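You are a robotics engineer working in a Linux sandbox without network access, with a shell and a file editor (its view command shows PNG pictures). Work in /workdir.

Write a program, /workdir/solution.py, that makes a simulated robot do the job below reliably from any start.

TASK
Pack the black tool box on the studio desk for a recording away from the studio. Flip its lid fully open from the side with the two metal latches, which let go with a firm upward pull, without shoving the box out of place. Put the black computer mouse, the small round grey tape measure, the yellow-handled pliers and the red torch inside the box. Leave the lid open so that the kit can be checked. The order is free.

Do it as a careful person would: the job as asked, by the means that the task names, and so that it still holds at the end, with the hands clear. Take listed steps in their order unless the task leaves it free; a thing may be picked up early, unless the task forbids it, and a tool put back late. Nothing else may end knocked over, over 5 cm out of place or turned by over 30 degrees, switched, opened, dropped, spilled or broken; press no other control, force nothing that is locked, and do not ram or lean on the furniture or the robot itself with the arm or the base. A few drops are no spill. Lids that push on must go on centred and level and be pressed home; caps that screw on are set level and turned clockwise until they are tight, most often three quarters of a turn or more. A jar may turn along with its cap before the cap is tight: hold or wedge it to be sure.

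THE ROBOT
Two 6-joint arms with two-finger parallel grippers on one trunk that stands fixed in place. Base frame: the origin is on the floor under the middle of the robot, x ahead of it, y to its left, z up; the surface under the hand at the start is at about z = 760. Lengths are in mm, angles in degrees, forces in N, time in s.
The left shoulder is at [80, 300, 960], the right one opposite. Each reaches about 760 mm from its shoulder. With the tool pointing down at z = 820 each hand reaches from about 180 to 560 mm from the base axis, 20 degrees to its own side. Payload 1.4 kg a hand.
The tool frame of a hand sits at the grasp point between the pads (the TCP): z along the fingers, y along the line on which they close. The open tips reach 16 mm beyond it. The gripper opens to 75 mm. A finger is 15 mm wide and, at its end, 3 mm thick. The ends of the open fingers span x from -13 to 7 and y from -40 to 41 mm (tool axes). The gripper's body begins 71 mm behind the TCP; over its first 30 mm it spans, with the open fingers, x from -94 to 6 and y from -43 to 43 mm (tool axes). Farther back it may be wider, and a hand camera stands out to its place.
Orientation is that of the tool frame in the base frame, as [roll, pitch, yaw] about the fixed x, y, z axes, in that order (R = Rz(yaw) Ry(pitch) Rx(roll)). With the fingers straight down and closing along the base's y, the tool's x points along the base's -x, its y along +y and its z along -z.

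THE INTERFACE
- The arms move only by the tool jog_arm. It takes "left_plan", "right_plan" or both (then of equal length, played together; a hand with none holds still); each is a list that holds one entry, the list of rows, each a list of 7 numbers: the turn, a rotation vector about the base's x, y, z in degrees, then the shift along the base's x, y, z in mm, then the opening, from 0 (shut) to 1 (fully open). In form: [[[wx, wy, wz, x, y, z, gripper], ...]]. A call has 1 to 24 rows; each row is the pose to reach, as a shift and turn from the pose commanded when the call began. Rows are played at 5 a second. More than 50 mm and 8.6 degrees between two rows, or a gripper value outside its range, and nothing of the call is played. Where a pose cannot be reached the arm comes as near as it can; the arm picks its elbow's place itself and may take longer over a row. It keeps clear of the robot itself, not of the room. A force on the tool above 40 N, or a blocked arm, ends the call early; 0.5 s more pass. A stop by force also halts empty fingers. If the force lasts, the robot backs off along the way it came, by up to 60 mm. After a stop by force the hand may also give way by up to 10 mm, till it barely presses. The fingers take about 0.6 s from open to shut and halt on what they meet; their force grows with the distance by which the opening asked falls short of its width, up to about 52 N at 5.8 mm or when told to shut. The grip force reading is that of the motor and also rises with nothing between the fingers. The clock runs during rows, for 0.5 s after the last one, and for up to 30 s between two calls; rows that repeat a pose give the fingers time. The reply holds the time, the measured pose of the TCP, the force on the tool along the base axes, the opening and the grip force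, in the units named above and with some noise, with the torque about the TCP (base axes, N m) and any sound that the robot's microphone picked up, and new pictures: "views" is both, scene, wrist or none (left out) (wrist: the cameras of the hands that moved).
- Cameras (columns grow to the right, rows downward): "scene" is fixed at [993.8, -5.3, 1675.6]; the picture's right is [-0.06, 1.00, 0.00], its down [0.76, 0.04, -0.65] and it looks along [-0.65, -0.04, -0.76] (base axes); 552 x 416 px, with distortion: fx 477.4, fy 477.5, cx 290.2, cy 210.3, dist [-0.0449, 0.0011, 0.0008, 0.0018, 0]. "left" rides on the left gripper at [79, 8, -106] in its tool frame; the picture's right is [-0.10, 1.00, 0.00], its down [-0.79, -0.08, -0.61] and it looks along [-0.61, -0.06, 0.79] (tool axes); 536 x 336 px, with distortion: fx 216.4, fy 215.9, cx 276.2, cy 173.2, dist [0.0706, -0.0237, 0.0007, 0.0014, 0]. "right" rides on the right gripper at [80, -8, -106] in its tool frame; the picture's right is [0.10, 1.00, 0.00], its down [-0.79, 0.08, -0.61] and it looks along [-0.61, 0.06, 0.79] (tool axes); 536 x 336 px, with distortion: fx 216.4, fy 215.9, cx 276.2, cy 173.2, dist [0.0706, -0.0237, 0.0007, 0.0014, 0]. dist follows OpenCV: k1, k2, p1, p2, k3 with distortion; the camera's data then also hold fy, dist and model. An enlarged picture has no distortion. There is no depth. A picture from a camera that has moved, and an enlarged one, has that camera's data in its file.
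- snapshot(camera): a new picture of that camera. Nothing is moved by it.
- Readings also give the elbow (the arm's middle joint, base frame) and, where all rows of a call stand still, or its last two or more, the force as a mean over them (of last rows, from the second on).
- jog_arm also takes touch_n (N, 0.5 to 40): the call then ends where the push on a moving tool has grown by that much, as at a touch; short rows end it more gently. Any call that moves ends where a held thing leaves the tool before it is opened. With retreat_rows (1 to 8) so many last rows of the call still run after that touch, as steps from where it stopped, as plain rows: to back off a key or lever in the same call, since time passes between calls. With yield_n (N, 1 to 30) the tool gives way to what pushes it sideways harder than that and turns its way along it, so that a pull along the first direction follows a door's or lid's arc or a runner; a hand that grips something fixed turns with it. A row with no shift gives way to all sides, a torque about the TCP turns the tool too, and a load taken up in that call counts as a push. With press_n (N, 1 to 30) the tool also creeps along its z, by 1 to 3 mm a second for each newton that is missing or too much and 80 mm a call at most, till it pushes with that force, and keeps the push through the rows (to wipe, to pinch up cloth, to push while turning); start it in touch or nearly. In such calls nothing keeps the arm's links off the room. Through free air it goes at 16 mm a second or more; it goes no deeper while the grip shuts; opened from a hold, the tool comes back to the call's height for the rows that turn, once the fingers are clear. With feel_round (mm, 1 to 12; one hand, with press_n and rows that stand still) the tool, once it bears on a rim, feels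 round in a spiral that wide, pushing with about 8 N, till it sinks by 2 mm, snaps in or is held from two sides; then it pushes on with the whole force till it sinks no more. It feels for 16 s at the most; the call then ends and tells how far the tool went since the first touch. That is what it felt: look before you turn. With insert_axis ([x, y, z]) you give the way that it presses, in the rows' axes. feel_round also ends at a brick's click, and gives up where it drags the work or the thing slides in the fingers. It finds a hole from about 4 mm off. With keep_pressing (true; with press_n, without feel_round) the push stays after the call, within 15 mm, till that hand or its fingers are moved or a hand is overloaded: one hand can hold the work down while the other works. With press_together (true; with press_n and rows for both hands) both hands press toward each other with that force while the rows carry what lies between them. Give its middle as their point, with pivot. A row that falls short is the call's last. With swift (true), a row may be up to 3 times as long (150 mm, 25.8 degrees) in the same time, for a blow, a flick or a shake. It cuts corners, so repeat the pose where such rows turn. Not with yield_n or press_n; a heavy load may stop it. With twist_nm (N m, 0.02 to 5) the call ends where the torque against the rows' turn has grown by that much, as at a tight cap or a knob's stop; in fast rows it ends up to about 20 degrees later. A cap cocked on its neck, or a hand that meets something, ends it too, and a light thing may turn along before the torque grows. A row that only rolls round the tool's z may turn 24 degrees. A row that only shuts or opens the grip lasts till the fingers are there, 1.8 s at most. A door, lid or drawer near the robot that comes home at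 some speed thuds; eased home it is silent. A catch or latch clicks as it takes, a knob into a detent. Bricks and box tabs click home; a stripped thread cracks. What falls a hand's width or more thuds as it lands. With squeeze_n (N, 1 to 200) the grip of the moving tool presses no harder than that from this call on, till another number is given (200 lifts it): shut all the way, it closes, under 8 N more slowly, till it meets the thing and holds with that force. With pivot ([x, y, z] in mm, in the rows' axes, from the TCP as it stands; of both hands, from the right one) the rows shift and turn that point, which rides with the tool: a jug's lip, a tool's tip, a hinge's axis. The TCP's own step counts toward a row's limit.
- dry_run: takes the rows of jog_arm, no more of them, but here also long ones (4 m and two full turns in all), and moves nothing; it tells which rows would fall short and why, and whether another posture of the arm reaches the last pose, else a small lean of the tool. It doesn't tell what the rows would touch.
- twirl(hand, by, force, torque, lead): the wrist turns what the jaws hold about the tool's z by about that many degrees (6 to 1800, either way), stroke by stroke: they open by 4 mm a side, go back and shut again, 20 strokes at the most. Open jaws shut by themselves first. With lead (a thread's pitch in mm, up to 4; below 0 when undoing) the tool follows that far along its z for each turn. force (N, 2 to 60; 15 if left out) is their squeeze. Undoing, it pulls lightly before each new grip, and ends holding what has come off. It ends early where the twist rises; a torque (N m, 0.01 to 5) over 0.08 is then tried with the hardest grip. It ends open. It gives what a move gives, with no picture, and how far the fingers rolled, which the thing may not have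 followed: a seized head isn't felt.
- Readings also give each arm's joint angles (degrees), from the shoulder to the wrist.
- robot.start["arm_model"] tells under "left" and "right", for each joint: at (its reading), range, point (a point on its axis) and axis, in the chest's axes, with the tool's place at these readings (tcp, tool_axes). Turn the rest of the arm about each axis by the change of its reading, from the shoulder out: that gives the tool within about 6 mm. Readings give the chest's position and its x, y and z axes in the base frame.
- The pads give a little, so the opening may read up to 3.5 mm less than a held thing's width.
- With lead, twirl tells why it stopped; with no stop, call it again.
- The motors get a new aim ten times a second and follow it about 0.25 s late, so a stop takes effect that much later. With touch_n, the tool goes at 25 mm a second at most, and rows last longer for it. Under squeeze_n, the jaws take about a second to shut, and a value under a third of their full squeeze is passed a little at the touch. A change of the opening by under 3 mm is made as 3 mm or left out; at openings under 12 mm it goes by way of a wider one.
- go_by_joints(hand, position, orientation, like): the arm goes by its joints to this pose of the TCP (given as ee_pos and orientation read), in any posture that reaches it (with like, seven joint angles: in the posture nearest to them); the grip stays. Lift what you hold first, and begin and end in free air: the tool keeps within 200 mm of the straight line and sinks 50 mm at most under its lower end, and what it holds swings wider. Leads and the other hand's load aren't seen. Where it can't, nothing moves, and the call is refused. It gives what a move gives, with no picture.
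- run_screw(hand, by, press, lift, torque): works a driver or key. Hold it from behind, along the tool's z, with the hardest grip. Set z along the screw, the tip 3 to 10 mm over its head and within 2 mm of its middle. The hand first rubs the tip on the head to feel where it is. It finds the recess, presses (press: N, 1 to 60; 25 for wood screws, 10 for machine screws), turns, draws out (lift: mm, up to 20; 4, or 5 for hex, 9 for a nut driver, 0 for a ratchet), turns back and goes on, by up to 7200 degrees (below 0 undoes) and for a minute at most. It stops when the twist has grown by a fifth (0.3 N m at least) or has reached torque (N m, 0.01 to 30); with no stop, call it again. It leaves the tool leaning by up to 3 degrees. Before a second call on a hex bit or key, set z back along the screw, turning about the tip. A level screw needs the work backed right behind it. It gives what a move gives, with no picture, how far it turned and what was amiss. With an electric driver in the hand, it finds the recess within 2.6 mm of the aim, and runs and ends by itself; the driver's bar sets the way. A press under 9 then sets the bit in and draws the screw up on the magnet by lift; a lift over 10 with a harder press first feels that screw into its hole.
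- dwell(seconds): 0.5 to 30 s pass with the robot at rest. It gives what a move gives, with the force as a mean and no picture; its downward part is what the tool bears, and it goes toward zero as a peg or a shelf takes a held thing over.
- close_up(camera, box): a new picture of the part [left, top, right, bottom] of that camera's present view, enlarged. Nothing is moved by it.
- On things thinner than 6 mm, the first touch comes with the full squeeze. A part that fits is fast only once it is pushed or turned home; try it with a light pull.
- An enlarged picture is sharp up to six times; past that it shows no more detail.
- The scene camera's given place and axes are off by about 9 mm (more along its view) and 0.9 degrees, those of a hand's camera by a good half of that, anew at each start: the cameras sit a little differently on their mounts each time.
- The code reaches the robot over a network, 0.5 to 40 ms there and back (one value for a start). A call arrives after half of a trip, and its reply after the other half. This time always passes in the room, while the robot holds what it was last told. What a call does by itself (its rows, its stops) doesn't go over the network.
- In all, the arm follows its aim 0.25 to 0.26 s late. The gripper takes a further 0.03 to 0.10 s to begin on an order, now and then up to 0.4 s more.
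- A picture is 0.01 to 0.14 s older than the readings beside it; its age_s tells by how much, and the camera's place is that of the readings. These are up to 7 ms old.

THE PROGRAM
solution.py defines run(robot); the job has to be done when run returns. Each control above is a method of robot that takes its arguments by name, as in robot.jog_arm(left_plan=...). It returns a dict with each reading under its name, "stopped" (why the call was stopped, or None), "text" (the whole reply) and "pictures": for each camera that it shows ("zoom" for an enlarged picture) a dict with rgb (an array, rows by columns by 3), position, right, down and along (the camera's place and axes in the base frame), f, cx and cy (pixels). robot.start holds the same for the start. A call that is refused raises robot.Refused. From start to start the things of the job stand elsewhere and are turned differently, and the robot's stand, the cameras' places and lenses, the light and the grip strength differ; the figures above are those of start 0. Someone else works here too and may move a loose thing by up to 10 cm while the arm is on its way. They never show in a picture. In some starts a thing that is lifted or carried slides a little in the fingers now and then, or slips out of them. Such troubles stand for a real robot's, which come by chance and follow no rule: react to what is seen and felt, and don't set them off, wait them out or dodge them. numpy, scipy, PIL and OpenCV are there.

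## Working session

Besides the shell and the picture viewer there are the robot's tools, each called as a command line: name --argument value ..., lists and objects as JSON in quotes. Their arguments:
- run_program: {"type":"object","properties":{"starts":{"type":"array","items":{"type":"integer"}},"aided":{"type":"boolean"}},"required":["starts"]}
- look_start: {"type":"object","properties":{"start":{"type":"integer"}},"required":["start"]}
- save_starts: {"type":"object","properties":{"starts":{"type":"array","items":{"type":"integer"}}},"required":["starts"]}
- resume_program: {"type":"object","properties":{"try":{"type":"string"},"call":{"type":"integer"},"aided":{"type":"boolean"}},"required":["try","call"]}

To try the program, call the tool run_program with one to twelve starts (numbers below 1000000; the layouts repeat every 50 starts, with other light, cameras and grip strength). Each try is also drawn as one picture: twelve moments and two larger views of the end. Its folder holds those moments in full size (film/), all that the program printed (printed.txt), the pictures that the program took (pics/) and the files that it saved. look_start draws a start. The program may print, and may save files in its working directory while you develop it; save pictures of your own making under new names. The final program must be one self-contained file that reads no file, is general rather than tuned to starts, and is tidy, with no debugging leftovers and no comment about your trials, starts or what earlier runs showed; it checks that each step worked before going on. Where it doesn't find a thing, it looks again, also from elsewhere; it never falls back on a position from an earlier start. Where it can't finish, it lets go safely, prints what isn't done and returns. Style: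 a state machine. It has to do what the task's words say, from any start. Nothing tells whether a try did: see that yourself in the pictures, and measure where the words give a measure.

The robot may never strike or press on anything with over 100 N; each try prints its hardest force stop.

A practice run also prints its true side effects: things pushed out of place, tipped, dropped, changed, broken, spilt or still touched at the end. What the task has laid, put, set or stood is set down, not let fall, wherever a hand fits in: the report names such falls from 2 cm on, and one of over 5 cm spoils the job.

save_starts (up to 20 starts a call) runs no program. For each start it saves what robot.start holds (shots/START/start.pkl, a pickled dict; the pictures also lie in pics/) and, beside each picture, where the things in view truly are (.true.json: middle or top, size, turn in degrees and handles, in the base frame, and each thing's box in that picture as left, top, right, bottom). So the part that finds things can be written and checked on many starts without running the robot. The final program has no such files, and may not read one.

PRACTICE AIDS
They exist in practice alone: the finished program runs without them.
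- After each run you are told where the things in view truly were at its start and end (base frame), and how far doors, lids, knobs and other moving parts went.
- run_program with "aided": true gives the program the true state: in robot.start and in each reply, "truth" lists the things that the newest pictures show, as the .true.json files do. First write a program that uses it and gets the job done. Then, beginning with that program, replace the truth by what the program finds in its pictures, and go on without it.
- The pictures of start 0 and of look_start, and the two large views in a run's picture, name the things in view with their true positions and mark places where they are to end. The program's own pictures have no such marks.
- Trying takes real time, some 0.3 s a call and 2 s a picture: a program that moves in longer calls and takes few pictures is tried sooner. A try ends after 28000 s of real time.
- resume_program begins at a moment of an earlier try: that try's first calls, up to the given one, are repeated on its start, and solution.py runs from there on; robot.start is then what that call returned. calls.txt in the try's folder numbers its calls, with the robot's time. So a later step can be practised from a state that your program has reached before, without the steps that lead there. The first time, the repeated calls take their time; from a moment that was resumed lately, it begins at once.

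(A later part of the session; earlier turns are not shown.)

```bash
cd /workdir; cat dev/p3_arm.py dev/p4_box.py
```

```text
# -------------------------------------------------------------------- arms

class Failed(Exception):
    """A step did not work; the state machine decides what follows."""


def jog(orders, **options):
    """Play equally long lists of poses on one or both arms; False after a stop."""
    arms = list(orders)
    rows, last, pace = [], [arm.aim for arm in arms], 3.05 if options.get("swift") else 1
    for poses in zip(*orders.values()):
        steps = [(new[0] - old[0], rotvec(new[1] @ old[1].T)) for new, old in zip(poses, last)]
        parts = int(max(max(np.linalg.norm(shift) / 48, np.linalg.norm(swing) / 8.4) for shift, swing in steps) / pace) + 1
        rows += [[(old[0] + shift * t, rotmat(swing * t) @ old[1]) for old, (shift, swing) in zip(last, steps)]
                 for t in np.arange(1, parts + 1) / parts]
        last = poses
    if len(arms) == 1 and arms[0].squeeze:
        options["squeeze_n"] = arms[0].squeeze
    for i in range(0, len(rows), 24):
        parts = dict(zip(arms, zip(*rows[i:i + 24])))
        plans = {arm.side + "_plan": [np.round([[*rotvec(axes @ arm.aim[1].T), *(tcp - arm.aim[0]), arm.opening / OPEN]
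                                                for tcp, axes in part], 4).tolist()] for arm, part in parts.items()}
        reply = arms[0].robot.jog_arm(**plans, **options)
        for arm in (arms[0], arms[0].other):
            arm.reply, arm.aim = reply, parts[arm][-1] if arm in parts else arm.aim
            if reply["stopped"]:
                arm.aim, arm.goal, arm.trim = reading_pose(reply, arm.side), arm.q, np.zeros(6)
        if reply["stopped"]:
            return False
    return True


class Arm:
    """One arm, moved in true joint angles: the readings plus the calibration."""

    FRICTION = np.array([0.12, 0.3, 0.25, 0.22, 0.27, 0.25])
    STIFFNESS = np.array([90.0, 90.0, 90.0, 12.0, 12.0, 12.0])

    def __init__(self, robot, side):
        self.robot, self.side, self.other = robot, side, None
        self.reply = robot.start
        self.calibration = Calibration()
        self.aim = reading_pose(self.reply, side)
        self.goal = self.q
        self.heading, self.trim = np.zeros(6), np.zeros(6)
        self.opening, self.squeeze = OPEN, None
        self.load, self.weight = np.zeros((0, 4)), 0.0

    @property
    def q(self):
        return inverse(self.side, *reading_pose(self.reply, self.side), nearest=True) + self.calibration.values[:6]

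    @property
    def pose(self):
        return forward(self.side, self.q)[:2]

    @property
    def miss(self):
        return self.pose[0] - forward(self.side, self.goal)[0]

    @property
    def width(self):
        return self.reply[self.side + "_gripper_width"]

    @property
    def balls(self):
        return np.vstack([hand_balls(max(self.opening, self.width)), self.load])

    def give(self, q, force, torque=(0, 0, 0)):
        """Degrees by which the order must lead each joint for the TCP to exert a force and a torque."""
        tcp, axes, _ = forward(self.side, q + np.vstack([np.zeros(6), np.degrees(0.001) * np.eye(6)]))
        effort = (tcp[1:] - tcp[0]) @ force + 1000 * np.radians(rotvec(axes[1:] @ axes[0].T)) @ torque
        return np.degrees(effort / self.STIFFNESS)

    def order(self, q, *effort):
        """The pose to ask for to get to a posture, ahead of friction and load."""
        self.heading = np.clip(self.heading + (q - self.goal) / 0.15, -1, 1)
        self.goal = q
        lead = self.trim + self.FRICTION * self.heading + self.give(q, *(effort or [self.weight * UP]))
        return forward(self.side, np.clip(q + lead - self.calibration.values[:6], Q_LOW - 1.5, Q_HIGH + 1.5))[:2]

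    def play(self, postures, **options):
        return jog({self: [self.order(q) for q in postures]}, **options)

    def follow(self, line, step, **options):
        """Move along a dense line of postures, by about `step` mm a row."""
        tcp = forward(self.side, line)[0]
        length = np.maximum(np.linalg.norm(np.diff(tcp, axis=0), axis=1), 5.2 * np.linalg.norm(np.diff(line, axis=0), axis=1))
        run = np.r_[0, np.cumsum(length / np.broadcast_to(step, len(line))[1:] + 1e-9)]
        stops = np.linspace(0, run[-1], int(run[-1]) + 2)[1:]
        return self.play(np.stack([np.interp(stops, run, column) for column in line.T], 1), **options)

    def straight(self, tcp, axes=None, step=10.0, **options):
        start, start_axes, _ = forward(self.side, self.goal)
        t = np.linspace(0, 1, 25)[:, None]
        swing = np.zeros(3) if axes is None else rotvec(axes @ start_axes.T)
        line = inverse(self.side, start + (tcp - start) * t, rotmat(swing * t) @ start_axes, nearest=True)
        return self.follow(np.clip(line, Q_LOW - 1, Q_HIGH + 1), step, **options)

    def settle(self, tolerance=1.5):
        """In free air, work off what sag and friction leave between the goal and the readings."""
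        for _ in range(4):
            if np.linalg.norm(self.miss) < tolerance:
                break
            error = self.goal - self.q
            heading = np.where(abs(error) > 0.12, np.sign(error), self.heading)
            self.trim = np.clip(self.trim + np.where(heading * self.heading > 0, 0.8, 0.4) * error, -5, 5)
            self.heading = heading
            self.play([self.goal])

    def grip(self, opening, squeeze=None):
        self.opening, self.squeeze = float(np.clip(opening, 0, OPEN)), squeeze or self.squeeze
        jog({self: [self.aim] * 3})

    def look(self):
        view = View(self.side, {**self.reply, "pictures": self.robot.snapshot(camera=self.side)["pictures"]})
        view.position, view.axes = self.calibration.camera(view, self.calibration.values)
        return view

    def solids(self, q=None):
        """The arm as an obstacle to the other one."""
        hand = np.vstack([[(-5, 0, -5, 34), (-25, 0, -40, 52), (-44, 0, -95, 62), (65, 0, -113, 42)], self.load])
        return [Balls(*arm_balls(self.side, self.q if q is None else q, hand))]

    def route(self, goal, solids, margin=35.0):
        """A line of postures round the solids, closer to them only near a tight start or goal."""
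        start, balls = self.goal, self.balls
        ends = np.array([start, goal])
        tight = clearance(self.side, ends, balls, solids) - 2

        def is_free(q):
            away = np.linalg.norm((q[:, None] - ends) * Q_WEIGHT, axis=-1)
            needed = np.minimum(wanted, (tight + 0.03 * wanted * np.maximum(away - 2, 0)).min(1))
            return (clearance(self.side, q, balls, solids) > needed) & (joint_room(q) > min(0, joint_room(ends).min() - 1))

        for wanted in (margin, margin / 2, margin / 5):
            path = find_path(start, goal, is_free)
            if path:
                return np.vstack([joint_line(a, b, 0.5) for a, b in zip(path, path[1:])])
        raise Failed("no free path for the %s arm" % self.side)

    def travel(self, goal, solids, margin=35.0):
        line = self.route(goal, solids, margin)
        self.trim = np.zeros(6)
        return self.follow(line, np.clip(clearance(self.side, line, self.balls, solids) * 0.8, 8, 40))


# ----------------------------------------------------------------- the box

class Box:
    """The tool box: its place (x, y, yaw) and its lid's angle."""

    HINGE = np.array([0.0, 106.0, 124.0])
    BAR_HEIGHT, LID_TOP, FLOOR, WIDE_OPEN = 191.0, 177.0, 4.0, 105.0
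    INSIDE = np.array([190.0, 94.0])

    def __init__(self, place, angle=0.0):
        self.place, self.angle = np.array(place, float), angle

    @property
    def frame(self):
        return np.append(self.place[:2], DESK), about(2, self.place[2])

    def lid_frame(self, angle):
        """The frame in which the lid, at any angle, keeps the coordinates it has when shut."""
        hinge, axes = pose_of(self.frame, self.HINGE, about(0, -np.asarray(angle, float)))
        return hinge - apply(axes, self.HINGE), axes

    @staticmethod
    def block(frame, centre, half, radius=0.0):
        return Solid(pose_of(frame, centre)[0], np.subtract(half, radius), frame[1], radius)

    def body(self):
        return [self.block(self.frame, (0, 0, 62), (199, 105, 62), 2)]

    def walls(self):
        return [self.block(self.frame, centre, half) for s in (-1, 1)
                for centre, half in (((0, 100 * s, 62), (199, 5, 62)), ((195 * s, 0, 62), (4, 105, 62)))]

    def lid(self, angle):
        return [self.block(self.lid_frame(angle), (0, 0, 150), (199, 105, 27), 10)]

    def bar(self, angle):
        return [self.block(self.lid_frame(angle), (0, 0, 187), (88, 12, 11), 6)]

    def skirt(self, angle):
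        return [self.block(self.lid_frame(angle), (0, -102, 150), (199, 3, 27))]

    def lid_load(self, angle):
        """The force at the bar that carries the lid."""
        return 6.0 * np.cos(np.radians(angle + 16)) * self.lid_frame(angle / 2 + 10)[1][:, 2]

    def solids(self, hollow=False):
        return (self.walls() if hollow else self.body()) + self.lid(self.angle) + self.bar(self.angle)


def room_and_gap(side, q, hand, solids, enough=25.0):
    """How comfortable postures are, in mm: the lesser of their joint room and their clearance."""
    value = np.minimum(3 * joint_room(q), enough)
    reached = value > 0
    if reached.any():
        value[reached] = np.minimum(value[reached], clearance(side, q[reached], hand, solids))
    return np.where(reached, value, value - 60)


class Lift:
    """A way for one hand to hold the carry bar and raise the lid to an angle."""

    LOW, HIGH = (-1, -45, -45, -48, -25), (1, 50, 45, 48, 25)

    def __init__(self, box, side, angle, solids):
        self.box, self.side, self.angle, self.solids = box, side, angle, solids
        self.choice, self.value = search(self.score, self.LOW, self.HIGH, 1500, 5)

    def poses(self, angle, back=0.0, choices=None):
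        flip, tilt, first_lean, last_lean, along = (self.choice if choices is None else choices).T
        lean = first_lean + (last_lean - first_lean) * np.asarray(angle) / self.angle
        axes = about(0, lean) @ tool_axes(180 * (flip > 0), tilt)
        tips = hand_balls(24)[:8]
        lowest = ((axes @ tips[:, :3].T)[..., 2, :] - tips[:, 3]).min(-1)
        rise = np.maximum(self.box.LID_TOP + 1 - lowest - self.box.BAR_HEIGHT, 0) / -axes[..., 2, 2]
        point = np.multiply.outer(along, (1, 0, 0)) + self.box.BAR_HEIGHT * UP - axes[..., 2] * (rise + back)[..., None]
        return pose_of(self.box.lid_frame(angle), point, axes)

    def posture(self, angle, back=0.0, choices=None):
        return inverse(self.side, *self.poses(angle, back, choices))

    def score(self, choices):
        hand, values = hand_balls(45)[12:], []
        steps = [(angle, 0) for angle in np.linspace(0, self.angle, int(self.angle / 20) + 2)] + [(0, 30), (self.angle, 30)]
        for angle, back in steps:
            solids = self.solids + self.box.body() + self.box.lid(angle)
            values.append(room_and_gap(self.side, self.posture(angle, back, choices), hand, solids, 18) + (back > 0) * 6)
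        _, tilt, first_lean, last_lean, along = abs(choices.T)
        strain = (tilt / 25) ** 2 + (first_lean / 18) ** 2 + (last_lean / 22) ** 2 + (along / 15) ** 2
        return np.min(values, 0) - strain - ((choices[:, 2] - choices[:, 3]) / 30) ** 2


class Push:
    """A way for the shut fingers of the other hand to get under the raised lid and push it over."""

    LOW, HIGH = (-60, -140, -60, -60, -35, -20, -180), (60, 140, 60, 60, 20, 40, 180)
    LAST = 88.0

    def __init__(self, box, side, gap, solids, holder):
        self.box, self.side, self.gap, self.solids, self.holder = box, side, gap, solids, holder
        self.first = gap / 2
        self.choice, self.value = search(self.score, self.LOW, self.HIGH, 4000, 7)

    def poses(self, angle, back=0.0, choices=None):
        choices = self.choice if choices is None else choices
        share = ((np.asarray(angle) - self.first) / (self.LAST - self.first))[..., None]
        along, heading, rise = np.moveaxis(choices[..., 0:6:2] * (1 - share) + choices[..., 1:6:2] * share, -1, 0)
        depth = np.interp(angle, (30, 75), (0, 46)) + 0 * along
        tip = pose_of(self.box.lid_frame(angle), np.stack([along, 0 * along - 68 + depth / 5, 124 + depth], -1))[0]
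        axes = tool_axes(self.box.place[2] + 90 + heading, 90 + rise) @ about(2, choices[..., 6])
        return tip - axes[..., 2] * (16 + back), axes

    def posture(self, angle, back=0.0, choices=None):
        return inverse(self.side, *self.poses(angle, back, choices))

    def score(self, choices):
        hand, box, values = hand_balls(0), self.box, []
        fixed = self.solids + box.body()
        for back in (0, 35, 70):
            solids = fixed + self.holder + box.lid(self.gap) + (box.lid(0) if back == 70 else [])
            values.append(room_and_gap(self.side, self.posture(self.first, back, choices), hand, solids))
        values.append(room_and_gap(self.side, self.posture(self.gap, 0, choices), hand, fixed + self.holder))
        for angle in np.linspace(self.gap, self.LAST, 6):
            q = self.posture(angle, 0, choices)
            values.append(room_and_gap(self.side, q, hand[18:], fixed + box.lid(angle)) + 8)
            if angle > 55:
                values.append(room_and_gap(self.side, q, hand[:18], box.skirt(angle)) + 8)
        return np.min(values, 0) - 0.04 * abs(choices[:, 2:4]).sum(1) - 0.01 * abs(choices[:, :2]).sum(1)


class Blow:
    """A brisk stroke of the shut fingers that jerks the latches open while the other hand pulls on the lid.

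    The box is lighter than the latches' hold, so a steady pull alone mostly lifts it whole.
    """

    RUN_UP = 70.0

    def __init__(self, box, side, solids):
        self.box, self.side, self.solids = box, side, solids
        self.choice, self.value = search(self.score, self.LOW, self.HIGH, 4000, 7)

    def stroke(self, choices=None, bite=0.0):
        """The posture at the touch, the joints' change per mm of the stroke, and the wrist's give in mm per N."""
        tcp, axes = self.touch(self.choice if choices is None else choices)
        q = inverse(self.side, *pose_of(self.box.frame, tcp + bite * self.INWARD, axes))
        tcp, axes, _ = forward(self.side, np.nan_to_num(q, nan=45.0)[..., None, :] + 0.01 * np.eye(7, 6, -1))
        tips = tcp + 16 * axes[..., 2]
        levers, way = (tips[..., 1:, :] - tips[..., :1, :]) / 0.01, self.box.frame[1] @ unit(self.WAY)
        rates = apply(np.linalg.pinv(np.swapaxes(levers[..., :3, :], -1, -2)), way)
        give = ((np.degrees(levers[..., 3:, :]) @ way) ** 2 / Arm.STIFFNESS[3:]).sum(-1) / 1000
        return q, np.concatenate([rates, 0 * rates], -1), give

    def score(self, choices):
        q, rates, give = self.stroke(choices)
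        hand, box = hand_balls(0), self.box.solids()
        values = [room_and_gap(self.side, q + s * rates, hand[18:], box, 15) for s in (-self.RUN_UP, 0)]
        values += [room_and_gap(self.side, q + s * rates, hand, self.solids, 15) for s in (-self.RUN_UP, 0, self.CARRY)]
        return np.min(values, 0) - self.strain(choices) - 5 * give - 10 * np.maximum(np.linalg.norm(rates, axis=-1) - 0.3, 0)


class Flick(Blow):
    """Upward, under the lip between the two latches."""

    LOW, HIGH = (-20, -75, -15, -180), (20, 75, 45, 180)
    WAY, INWARD, CARRY = (0, 0.15, 1), np.array([0.0, 1.0, 0.0]), 120.0
    LEVELS = ((80,), (80, 120), (80, 170, 110), (80, 200, 110), (80, 200, 110), (80, 200, 110))
    TIP = np.array([(x + t * widen, s * (3 + 6 * t), 16 - 30 * t)
                    for x, widen in ((-8, -18), (-1, -8), (6, 2)) for s in (-1, 1) for t in np.linspace(0, 0.6, 19)])

    def hook(self, choices):
        """Tool axes, the spot of the fingertips that meets the lip, and how steeply they slope off it there."""
        axes = tool_axes(90 + choices[..., 1], 90 - choices[..., 2]) @ about(2, choices[..., 3])
        x, y, z = np.moveaxis(self.TIP @ np.swapaxes(axes, -1, -2), -1, 0)
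        depth = y.max(-1, keepdims=True) - y
        low, top, high = ((z - 8 * np.maximum(depth - d, 0)).max(-1) for d in (2.5, 4.5, 5.5))
        return axes, np.stack([x[..., ::19].mean(-1), y.max(-1), top], -1), np.degrees(np.arctan2(high - low, 3))

    def touch(self, choices):
        axes, spot, _ = self.hook(choices)
        return np.multiply.outer(choices[..., 0], (1, 0, 0)) + (0, -99, 128) - spot, axes

    def strain(self, choices):
        return (choices[:, 0] / 8) ** 2 + 0.4 * np.maximum(self.hook(choices)[2] - 15, 0)


class Knock(Blow):
    """Level, on the wall under the hinge: for latches that face away, out of the arms' reach."""

    LOW, HIGH = (-120, -60, -10, -180), (120, 60, 60, 180)
    WAY, INWARD, CARRY = (0, -1, 0), np.zeros(3), 40.0
    LEVELS = ((45, -70), (60, -70), (78, -70), (78, 0, -70), (78, 40, -70), (78, 78, -70))

    def touch(self, choices):
        axes = tool_axes(choices[..., 1] - 90, 90 - choices[..., 2]) @ about(2, choices[..., 3])
        return np.multiply.outer(choices[..., 0], (1, 0, 0)) + (0, 104, 112) - 16 * axes[..., 2], axes

    def strain(self, choices):
        return 6 + (choices[:, 0] / 30) ** 2 + (choices[:, 1] / 25) ** 2 + ((choices[:, 2] - 10) / 15) ** 2
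```

```bash
cd /workdir; cat dev/p5_things.py dev/p6_job.py dev/tail_log.py dev/build.sh dev/mkck.py dev/off.py
```

```text
# -------------------------------------------------------------- the things

class Kind:
    """A kind of thing: its look, the score that shows it is there, its bulk and how it is gripped."""

    def __init__(self, name, look, sure, balls, width, along, tips, lean, weight):
        self.name, self.look, self.sure, self.balls = name, look, sure, np.array(balls, float)
        self.width, self.along, self.tips, self.lean, self.weight = width, along, tips, lean, weight


KINDS = [Kind("mouse", Look(mouse_shape(), clear=(78, 54)), 0.5,
              [(x, y, 18, 19) for x in (-37, -12, 12, 37) for y in (-12, 12)], 63, (-8, 5), (3, 5), 6, 1.0),
         Kind("tape measure", Look(tape_shape(), clear=(58, 40)), 0.44,
              [(19 * np.cos(a), 0, 33.5 + 17.5 * np.sin(a), 16.5) for a in np.arange(8) * np.pi / 4], 32, (-4, 4), (16, 30), 12, 1.5),
         Kind("torch", Look(torch_shape(), "red"), 0.5,
              [(x, 0, 15 + (x + 70) / 30, 15) for x in (-68, -45, -22, 0, 22)] + [(45, 0, 22, 22), (64, 0, 22, 22)], 31, (-25, 10), (2, 6), 25, 1.7),
         Kind("pliers", Look(pliers_shape(), "yellow"), 0.63,
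              [(x, y, 8, 8) for x in (-78, -50, -22, 6) for y in (-20, 20)] + [(x, 0, 8, 8) for x in (35, 58, 80)], 46, (-10, 15), (1, 2), 3, 2.0)]
REGION = (170, -560), (720, 440)


class Thing:
    """A thing of the kit and where it is thought to be."""

    def __init__(self, kind):
        self.kind, self.place, self.packed = kind, None, False

    @property
    def frame(self):
        return np.append(self.place[:2], DESK), about(2, self.place[2])

    def solids(self):
        return [Balls(pose_of(self.frame, self.kind.balls[:, :3])[0], self.kind.balls[:, 3] + 2)]


# ----------------------------------------------------------------- the job

SURVEY = np.array([[-25, 30, 70, 75, 40, 75], [-40, 10, 95, 65, 35, 110], [-35, -5, 110, 80, 35, 100],
                   [50, 20, 70, 80, -5, 60], [30, 30, 35, 80, 30, 100], [40, -40, 115, 65, 10, 40],
                   [-20, -40, 95, 75, 20, -75], [45, 5, 105, 45, -35, -95], [55, 10, 95, 60, -40, -110],
                   [30, 30, 65, 75, -30, -65]], float)
PARK = np.array([-30, -10, 90, 75, 0, 0], float)
FIXED = [DESK_TOP, CHEST, MAST]
UNSEEN = Solid([700, 0, DESK], [520, 900, 215])
LID_WEIGHT = 6.0


def own(side, q):
    """A posture of the right arm, mirrored for the left one."""
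    return q * np.array([-SIDES[side], 1, 1, 1, -SIDES[side], -SIDES[side]])


class Job:
    """The state machine: each state is a method that returns the name of the next one."""

    def __init__(self, robot):
        self.robot = robot
        self.arms = {side: Arm(robot, side) for side in SIDES}
        self.arms["right"].other, self.arms["left"].other = self.arms.values()
        self.things = [Thing(kind) for kind in KINDS]
        self.views, self.bystanders, self.box = [], [], None

    # -- helpers

    def room(self, but=None):
        """What stands still, without the box."""
        return FIXED + self.bystanders + [solid for thing in self.things if thing is not but and thing.place is not None
                                          for solid in thing.solids()]

    def around(self, arm):
        """Everything that an arm keeps clear of on its way."""
        return self.room() + self.box.solids() + arm.other.solids()

    def go(self, arm, q, margin=35.0):
        if not arm.travel(q, self.around(arm), margin):
            raise Failed("the %s arm met something on its way" % arm.side)

    def park(self, arm):
        self.go(arm, own(arm.side, PARK))

    # -- looking round

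    def survey(self):
        high = FIXED + [UNSEEN]
        for arm in self.arms.values():
            self.views.append(View(arm.side, self.robot.start))
            tcp = arm.pose[0]
            arm.straight(np.append(tcp[:2], max(tcp[2], DESK + 235)), step=30)
            arm.travel(own(arm.side, PARK), high)
        for arm in self.arms.values():
            for q in SURVEY:
                arm.travel(own(arm.side, q), high + arm.other.solids(), 20)
                self.views.append(arm.look())
            arm.travel(own(arm.side, PARK), high + arm.other.solids(), 20)
        matches = calibrate(self.views, {side: arm.calibration for side, arm in self.arms.items()})
        for arm in self.arms.values():
            arm.goal = arm.goal + arm.calibration.values[:6]
        place, score = BOX_LOOK.locate(self.views, (330, -250), (760, 350), tries=3)[0]
        both = place + np.array([[0, 0, 0], [0, 0, 180]])
        self.box = Box(both[agreement(LATCH_EDGES, "grey", 0.6, self.views, *frames(both)).argmax()])
        note("matches", matches, "box", self.box.place, round(score, 2))  #D
        for look, height, radius in ((CUP_LOOK, 95, 45), (BOTTLE_LOOK, 215, 36)):
            for place, score in look.locate(self.views, (200, -700), (800, 700), self.box.solids()):
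                if score > 0.38:
                    self.bystanders.append(Solid([*place[:2], DESK], (0, 0, height - 0.6 * radius), radius=radius))
                    note("bystander", height, place[:2], round(score, 2))  #D
        for thing in self.things:
            thing.place, score = thing.kind.look.locate(self.views, *REGION, self.box.solids())[0]
            note(thing.kind.name, thing.place, round(score, 2))  #D
        return "unlatch"

    # -- the lid

    def take_bar(self, lift):
        arm = self.arms[lift.side]
        arm.opening = 45.0
        self.go(arm, lift.posture(0, 30))
        arm.settle()
        arm.look()  #D
        arm.straight(*lift.poses(0), step=6)
        arm.grip(0, 200)
        if not 14 < arm.width < 30:
            raise Failed("the carry bar is not in the hand")
        across = self.box.frame[1][:, 1]
        self.box.place[:2] += (arm.miss @ across) * across[:2]
        note("bar", arm.side, arm.width, "miss", arm.miss @ self.box.frame[1])  #D
        return arm

    def leave_bar(self, arm, lift, angle):
        arm.grip(45)
        arm.weight, arm.trim = 0.0, np.zeros(6)
        arm.straight(*lift.poses(angle, 30))

    def hang(self, arm, tcp, axes):
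        """Pull the bar straight up till it rises; True if that is the lid alone."""
        rise = arm.pose[0][2] - tcp[2]
        for arm.weight in (11, 11, 14, 16, 17.5, 19, 20.5, 22, 23.5, 25):
            held = inverse(arm.side, tcp + min(rise, 25) * UP, axes, nearest=True)
            arm.trim += 0.5 * (held - arm.q) * (rise < 25)
            arm.play([held] * 2)
            rise = arm.pose[0][2] - tcp[2]
            note("  pull", arm.weight, "rise", round(rise), level=2)  #D
            if arm.width < 14:
                raise Failed("the carry bar slipped out")
            if rise > 24 or rise > 7 and arm.weight > 15:
                return rise > 24
        return False

    def set_back(self, arm, tcp, axes):
        """Lower the bar to where it was taken, which draws the box back to its place."""
        arm.weight, arm.trim = 2.0, np.zeros(6)
        rest = inverse(arm.side, tcp + 5 * UP, axes, nearest=True)
        arm.follow(joint_line(arm.goal, rest), 6)
        for _ in range(8):
            if np.linalg.norm(arm.miss[:2]) < 4:
                break
            arm.trim = np.clip(arm.trim + 0.6 * (rest - arm.q), -8, 8)
            arm.play([rest] * 2)
        arm.trim = np.zeros(6)
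        arm.play([arm.q] * 2)

    def follow_bar(self, arm, place, tcp, axes):
        """Update the box's place from the hand that holds its bar."""
        now, turned = arm.pose
        self.box.place = place + np.append((now - tcp)[:2], rotvec(turned @ axes.T)[2])

    def plan_unlatch(self):
        plans = []
        for side, arm in self.arms.items():
            lift = Lift(self.box, side, 4, self.room())
            if lift.value > -15:
                solids = self.room() + arm.solids(lift.posture(0))
                plans += [(lift, style(self.box, arm.other.side, solids)) for style in (Flick, Knock)]
        if not plans:
            raise Failed("the carry bar is out of reach")
        return max(plans, key=lambda plan: min(plan[0].value, 5) + min(plan[1].value, 5) + 0.1 * (plan[0].value + plan[1].value))

    def unlatch(self):
        lift, blow = self.plan_unlatch()
        note("lift", lift.side, lift.choice, round(lift.value), type(blow).__name__, blow.choice, round(blow.value), "give", blow.stroke()[2], "rates", 100 * blow.stroke()[1][:3])  #D
        helper = self.arms[blow.side]
        helper.opening = 0.0
        q, rates, _ = blow.stroke(bite=-15)
        self.go(helper, q - (blow.RUN_UP - 10) * rates, 25)
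        helper.look()  #D
        arm = self.take_bar(lift)
        place, held = self.box.place.copy(), arm.pose
        free = self.hang(arm, *held)
        watch(self, "hung", arm.weight)  #D
        for level, rows in enumerate(blow.LEVELS):
            if free:
                break
            self.follow_bar(arm, place, *held)
            q, rates, _ = blow.stroke(bite=2 * (level % 3))
            ready = q - blow.RUN_UP * rates
            helper.follow(joint_line(helper.goal, ready), 12)
            helper.settle()
            helper.play([q + s * rates for s in rows], swift=True)
            watch(self, "blow", rows, "rise", round(arm.pose[0][2] - held[0][2]))  #D
            free = arm.pose[0][2] - held[0][2] > 30
            q, rates, _ = blow.stroke(bite=-25)
            helper.follow(joint_line(helper.goal, q - (blow.RUN_UP - 10) * rates), 25)
            if not free:
                self.set_back(arm, *held)
                free = self.hang(arm, *held)
                watch(self, "hung", arm.weight)  #D
        self.set_back(arm, *held)
        self.follow_bar(arm, place, *held)
        self.leave_bar(arm, lift, 0)
        watch(self, "set back", self.box.place - place)  #D
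        if not free:
            raise Failed("the latches hold")
        self.park(helper)
        return "open_lid"

    def plan_lid(self):
        room = self.room()
        plans = [(Lift(self.box, side, 103, room + arm.other.solids(own(arm.other.side, PARK))), None) for side, arm in self.arms.items()]
        for gap in (20, 14, 9):
            if max(lift.value for lift, _ in plans) > 6:
                break
            for side, arm in self.arms.items():
                lift = Lift(self.box, side, gap, room)
                if lift.value > -10:
                    holder = arm.solids(lift.posture(0)) + arm.solids(lift.posture(gap))
                    push = Push(self.box, arm.other.side, gap, room, holder)
                    lift.value = min(lift.value, push.value + 6)
                    plans.append((lift, push))
        return max(plans, key=lambda plan: plan[0].value)

    def open_lid(self):
        lift, push = self.plan_lid()
        note("lift", lift.side, lift.angle, lift.choice, round(lift.value), push and (push.choice, round(push.value)))  #D
        helper = self.arms[lift.side].other
        self.park(helper)
        if push:
            self.park(helper.other)
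            helper.opening = 0.0
            self.go(helper, push.posture(push.first, 70))
            helper.settle()
        arm = self.take_bar(lift)
        arm.squeeze = 16
        angles = np.linspace(min(6, lift.angle), lift.angle, int(lift.angle / 3.5))
        jog({arm: [arm.order(lift.posture(angle), self.box.lid_load(angle)) for angle in angles]})
        watch(self, "lifted", arm.width, arm.miss @ self.box.frame[1])  #D
        if push:
            helper.straight(*push.poses(push.first), step=10)
            helper.weight = LID_WEIGHT / 3
            helper.play(push.posture(np.linspace(push.first, push.gap, 4)))
            watch(self, "under", helper.miss @ self.box.frame[1])  #D
        self.leave_bar(arm, lift, lift.angle)
        self.box.angle = lift.angle if push else Box.WIDE_OPEN
        self.park(arm)
        watch(self, "left")  #D
        if push:
            helper.play(push.posture(np.arange(push.gap, push.LAST, 2.5)))
            watch(self, "pushed", helper.miss @ self.box.frame[1])  #D
            helper.weight, helper.opening = 0.0, OPEN
            helper.straight(*push.poses(push.LAST, 50))
            helper.look()  #D
            self.box.angle = Box.WIDE_OPEN
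            self.park(helper)
        return "done"


def run(robot):
    job, state = Job(robot), "survey"
    job, state = resumed(job, state)  #D
    while state != "done":
        checkpoint(job, state)  #D
        state = getattr(job, state)()


# ---- dev only
import pickle, time, traceback, io, base64, zlib
np.set_printoptions(precision=1, suppress=True, linewidth=220)
VERBOSE = 1
class Logged:
    def __init__(s, r): s.r = r; s.start = r.start; s.Refused = r.Refused; s.log = []; s.T = {t['name']: t for t in r.start.get('truth', [])}; s.n = 0; s.watch = False; s.marks = []; s.ck = []; s.aided = 'truth' in r.start; s.T0 = dict(s.T)
    def __getattr__(s, name):
        def f(**kw):
            if s.watch and name == 'jog_arm': kw = dict(kw, views='scene')
            r = getattr(s.r, name)(**kw); s.n += 1
            s.log.append((name, kw, {k: ({c: p for c, p in v.items() if c != 'scene'} if k == 'pictures' else v) for k, v in dict(r).items()}))
            s.T.update({t['name']: t for t in r.get('truth', [])})
            if r.get('stopped'): print('  call', s.n, 'STOP', r['stopped'])
            for l in r.get('text', '').split('\n'):
                if 'sound' in l or 'hear' in l: print('  call', s.n, l)
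            return r
        return f
    def save(s): pickle.dump((dict(s.start), s.log), open('log.pkl', 'wb')); pickle.dump(s.ck, open('ckpt.pkl', 'wb'))
def note(*a, level=1):
    if level <= VERBOSE: print(*[round(float(x), 2) if isinstance(x, (float, np.floating)) or isinstance(x, np.ndarray) and x.ndim == 0 else x for x in a])
def watch(job, *a):
    R = job.robot
    if not R.aided: return note(R.n, *a)
    R.snapshot(camera='scene'); L, T, T0 = R.T['tool box lid'], R.T['tool box'], R.T0['tool box']
    note(R.n, *a, '| lid', L['now'], 'z', int(L['pivot'][2]) - 884, int(L['handles'][0][2]) - 890, 'box', ((np.array(T['centre']) - T0['centre']) @ job.box.frame[1])[:2], T['yaw'] - T0['yaw'])
def _named(name): return globals()[name]
class _P(pickle.Pickler):
    def persistent_id(s, o):
        if isinstance(o, Logged): return 'robot'
        if isinstance(o, Kind): return 'kind:' + o.name
        if isinstance(o, View): return 'view'
        if isinstance(o, dict) and 'left_ee_pos' in o: return 'reply'
        if isinstance(o, type) and globals().get(o.__name__) is o and o.__module__ == Job.__module__: return 'class:' + o.__name__
def checkpoint(job, state):
    f = io.BytesIO(); _P(f, 2).dump((job, state, job.robot.T0)); job.robot.ck.append((job.robot.n, state, f.getvalue())); job.robot.save()
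    note('==', job.robot.n, state, 't', round(job.arms['left'].reply.get('t', 0)))
def resumed(job, state):
    if 'STATE' not in globals(): return job, state
    R = job.robot
    class U(pickle.Unpickler):
        def persistent_load(s, p): return R if p == 'robot' else R.start if p == 'reply' else None if p == 'view' else globals()[p[6:]] if p.startswith('class:') else [k for k in ALL_KINDS if k.name == p[5:]][0]
    old, state, R.T0 = U(io.BytesIO(zlib.decompress(base64.b85decode(STATE)))).load(); R.n = CALL; R.T = {**R.T0, **R.T}
    for side, arm in old.arms.items(): arm.__dict__ = {**job.arms[side].__dict__, **arm.__dict__}
    for a, b in zip(old.things, job.things): a.__dict__ = {**b.__dict__, **a.__dict__}
    old.__dict__ = {**job.__dict__, **old.__dict__}; old.views = []
    return old, globals().get('BEGIN', state)
ALL_KINDS = [v for v in globals().values() if isinstance(v, Kind)] + KINDS
_run = run
def run(robot):
    robot = Logged(robot)
    try: _run(robot)
    except Exception: traceback.print_exc()
    finally: robot.save()
#!/bin/sh
# usage: build.sh [dev tails...]
cd /workdir/dev; cat p1_kin.py p2_eye.py p2b_cal.py p2c_find.py p3_arm.py p4_box.py $(ls p5_*.py 2>/dev/null) p6_job.py "$@" > ../solution.py
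# usage: mkck.py RUN [INDEX] -> dev/state.py ; prints the call to resume from
import sys,pickle,zlib,base64
ck=pickle.load(open('/workdir/runs/'+sys.argv[1]+'/ckpt.pkl','rb'))
if len(sys.argv)<3: print([(i,n,s) for i,(n,s,b) in enumerate(ck)]); sys.exit()
n,s,b=ck[int(sys.argv[2])]
open('/workdir/dev/state.py','w').write('\nSTATE=%r\nCALL=%d\n'%(base64.b85encode(zlib.compress(b)).decode(),n)); print('resume',sys.argv[1],'call',n,s)
# offline planning with the truth:  from off import *;  job=mkjob(layout)
import sys,os,json,pickle,time
for f in ('p1_kin.py','p2_eye.py','p2b_cal.py','p2c_find.py','p3_arm.py','p4_box.py','p5_things.py','p6_job.py','tail_log.py'): exec(open('/workdir/dev/'+f).read())
sys.path.insert(0,'/workdir/dev')
from fake import Fake
def allT(s):
    A={}
    for c in ['left','right','scene']:
        for t in json.load(open(f'/workdir/shots/{s%50}/pics/000_{c}.true.json'))['things']: A[t['name']]=t
    return A
TN={'mouse':('computer mouse',90),'tape measure':('tape measure',0),'torch':('torch',0),'pliers':('pliers',0)}
def mkjob(n):
    T=allT(n); R=Logged(Fake(n)); R.aided=False; job=Job(R); job.box=Box([*T['tool box']['centre'][:2],T['tool box']['yaw']])
    for t in job.things: a,b=TN[t.kind.name]; t.place=np.array([*T[a]['centre'][:2],T[a]['yaw']+b],float)
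    c=np.array([*T['tumbler']['centre'][:2],DESK])
    job.bystanders=[Solid(c,(0,0,68),radius=45),Solid(c+[30,-120,0],(0,0,68),radius=45),Solid(c+[100,900,0],(0,0,193),radius=36)]
    for s,a in job.arms.items(): a.play([own(s,PARK)])
    return job
def typ(job):
    y=wrap(job.box.place[2]); return 'A' if -135<y<-45 else 'B' if 45<y<135 else 'C'
```

```bash
cd /workdir; cat dev/sim2.py; ls -t dev | head -8; cat dev/t36.py; cat dev/fake.py
```

```text
from off import *
TF=0.10; K=Arm.STIFFNESS; C=np.array([5,5,5,1.5,1.5,1.5])
def jac(side,q):
    Q=q+np.vstack([np.zeros(6),np.degrees(1e-4)*np.eye(6)]); tcp,ax,P=forward(side,Q)
    def J(p): return (p[1:]-p[0]).T/1e-4/1000
    Jw=np.radians(rotvec(ax[1:]@ax[0].T)).T/1e-4
    hand=tcp+ax@np.array([-38,0,-100.]); M=np.diag([.032]*3+[.0018]*3)+0.0015*Jw.T@Jw
    for m,p in ((.45,P[:,1]),(.3,(P[:,0]+P[:,1])/2),(.4,P[:,2]),(.3,(P[:,2]+P[:,3])/2),(.2,P[:,3]),(.46,(P[:,3]+P[:,5])/2),(.35,P[:,4]),(.7,hand)): M=M+m*J(p).T@J(p)
    return M,J(tcp),J(tcp+16*ax[...,2])
def simulate(box,hs,hq,ss,sq,way,rows,run,point,normal,pre=(0,16.5),hrows=(0,),hdir=(0,1),T=0.6,mu=0.25,lean=0.,kc=6000.,air=0.):
    """y toward hinge, z up. lean = static push of the striker before the stroke (run must be 0). returns t,tau,N,tilt,y,v,|Fh|,spring forces"""
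    B=box.frame[1][:,1:].T; Mh,Jh3,_=jac(hs,hq); Ms,_,Js3=jac(ss,sq); Jh=B@Jh3; Js=B@Js3; pre=np.array(pre,float)
    dq=np.r_[np.linalg.solve(Js3[:,:3],B.T@unit(way))/1000,0,0,0]; hdq=np.r_[np.linalg.solve(Jh3[:,:3],B.T@unit(hdir))/1000,0,0,0]
    Mhi,Msi=np.linalg.inv(Mh),np.linalg.inv(Ms)
    mb,ml=1.2,.5; m=mb+ml; zc=(mb*.045+ml*.16)/m; Ib=mb*.0062; I=Ib+mb*(zc-.045)**2+ml*(.0045+(.16-zc)**2)
    x=np.zeros(3); v=np.zeros(3); qh=np.zeros(6); vh=np.zeros(6); qs=-run*dq; vs=np.zeros(6); cs=-run; ch=0; dt=2e-4; out=[]
    def arm(p):
        r=np.array([p[0],p[1]-zc]); c,s=np.cos(x[2]),np.sin(x[2]); r=np.array([c*r[0]-s*r[1],s*r[0]+c*r[1]]); return r,x[:2]+r+[0,zc]-p,v[:2]+v[2]*np.array([-r[1],r[0]])
    cr=lambda r,f:r[0]*f[1]-r[1]*f[0]
    n=unit(normal); t_=np.array([-n[1],n[0]]); point=np.array(point)/1000; ls=lean*unit(way); T0=0.15
    for i in range(int((T+T0)/dt)):
        t=i*dt-T0
        cs+=(np.interp(t,0.2*np.arange(len(rows)+1),[-run,*rows])-cs)*dt/TF; ch+=(np.interp(t,0.2*np.arange(len(hrows)+1),[0,*hrows])-ch)*dt/TF
        F=np.array([0,-m*9.81]); Tq=0; body=[]
        r,d,w=arm((0,.191)); fh=(20000*(Jh@qh-d)+80*(Jh@vh-w)+pre)*(pre[1]!=0); F=F+fh; Tq+=cr(r,fh)
        for y in (-.095,.095):
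            r,d,w=arm((y,0)); N=max(0,-60000*(d[1]+air)-150*w[1]) if d[1]+air<0 else 0; f=np.array([-.33*N*np.tanh(w[0]/.005),N]); F=F+f; Tq+=cr(r,f); body.append((r,f))
        r,d,w=arm(point); pen=(Js@qs-d)@n+lean/kc; rel=Js@vs-w; N=max(0,kc*pen+kc/85*rel@n*min(pen/3e-4,1)) if pen>0 else 0
        fs=N*(n+mu*t_*np.tanh(rel@t_/.02)); F=F+fs; Tq+=cr(r,fs)
        if point[1]<.124: body.append((r,fs))
        a=F/m; al=Tq/I; rh=arm((.106,.124))[0]; rb=arm((0,.045))[0]; ab=a+al*np.array([-rb[1],rb[0]])-v[2]**2*rb
        tau=-(Ib*al+cr(rb-rh,mb*(ab+[0,9.81]))-sum(cr(r-rh,f) for r,f in body))
        th=K*(ch*hdq-qh)-C*vh; ts=K*(cs*dq-qs)-C*vs
        if t>0: out.append((t,tau,N,-np.degrees(x[2]),1000*x[0],np.linalg.norm(Js@vs),np.linalg.norm(fh)))
        v+=dt*np.r_[a,al]; x+=dt*v
        vh+=dt*Mhi@(th-Jh.T@(fh-pre)); qh+=dt*vh
        vs+=dt*Msi@(ts-Js.T@(fs-ls)); qs+=dt*vs
    return np.array(out)
def brief(o):
    av=lambda y,ms:np.convolve(y,np.ones(ms*5)/ms/5,'valid').max()
    hit=np.argmax(o[:,2]>0)
    def barrier(deg):
        for thr in np.arange(1.0,8,.05):
            w=a=0
            for tau in o[::5,1]:
                w+=(tau-thr)/.007*1e-3; a+=w*1e-3
                if a<0: a=w=0
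                if a>np.radians(deg): break
            else: return thr
    return 'v %.2f t %.2f H %.0f Fbar %.0f | tau0 %.2f peak %.2f 20ms %.2f 50ms %.2f bar.3 %.2f bar1 %.2f | tilt %.0f..%.0f y %.0f'%(o[hit-1,5],o[hit,0],o[:,2].max(),o[:,6].max(),o[0,1],o[:,1].max(),av(o[:,1],20),av(o[:,1],50),barrier(.3),barrier(1),o[:,3].min(),o[:,3].max(),o[:,4].min())
def holdq(job,side,lean):
    lo,hi=Lift.LOW,Lift.HIGH; Lift.LOW,Lift.HIGH=(-1,-45,lean-1,lean-1,-1),(1,50,lean+1,lean+1,1); l=Lift(job.box,side,2,job.room()); Lift.LOW,Lift.HIGH=lo,hi; return l
if __name__=='__main__':
    job=mkjob(15); box=job.box
    k=Knock(box,'right',job.room()); sq=k.stroke()[0]
    for lean in (-14,-35,-55):
        l=holdq(job,'left',lean); hq=l.posture(0); print('lean',lean,round(l.value))
        for z in (113,123,135):
            for rows in ((55,-70),(78,40,-70)):
                print('  z',z,rows,brief(simulate(box,'left',hq,'right',sq,(-1,0),rows,70,(104,z),(-1,0))),flush=True)
t36.py
t33.py
sim2.py
t35.py
p4_box.py
t32.py
t34.py
t31.py
exec(open('/workdir/dev/data.py').read()); exec(open('/workdir/dev/p5_things.py').read())
V,W,T,c=dataset('032_start16')
look=KINDS[0].look; box=Box([520.5,67.1,268.5]); t=time.time()
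for p,s in look.locate(V,*REGION,box.solids()): print(p,round(s,2))
print(time.time()-t)
r=look.locate(V,(540,-320),(610,-240),box.solids(),tries=2); print(r)
p=r[0][0]; ims=[]
for v in V:
    X=np.array([[*p[:2],780.]])
    if v.shows(X,box.solids())[0]:
        u=v.pixels(X)[0].astype(int); im=cv2.copyMakeBorder(gam(v.rgb),80,80,80,80,0)[u[1]:u[1]+160,u[0]:u[0]+160]; ims.append(im)
mont(ims,'/workdir/view/v.png',5,1,1.5)
import sys,runpy,pickle,json,numpy as np,os,io,contextlib
from scipy.spatial.transform import Rotation as Rot
class Fake:
    class Refused(Exception): pass
    def __init__(s,n):
        s.start=pickle.load(open(f'/workdir/shots/{n}/start.pkl','rb'))
        s.start['truth']=json.load(open(f'/workdir/shots/{n}/pics/000_scene.true.json'))['things']; s.s=dict(s.start); s.pics=s.start["pictures"]
    def __getattr__(s,name):
        def f(**kw):
            s.s=dict(s.s)
            for side in('left','right'):
                if side+'_plan' in kw:
                    w=np.array(kw[side+'_plan'][0][-1])
                    s.s[side+'_ee_pos']=list(np.array(s.s[side+'_ee_pos'])+w[3:6])
                    s.s[side+'_orientation']=list((Rot.from_rotvec(w[:3],degrees=True)*Rot.from_euler('xyz',s.s[side+'_orientation'],degrees=True)).as_euler('xyz',degrees=True))
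                    s.s[side+'_gripper_width']=75*w[6]
            s.s["pictures"]=s.pics; return s.s
        return f
if __name__=='__main__':
    g=runpy.run_path('/workdir/solution.py'); os.chdir('/tmp')
    with contextlib.redirect_stdout(io.StringIO()): g['run'](Fake(int(sys.argv[1])))
    print('fake ok')
```

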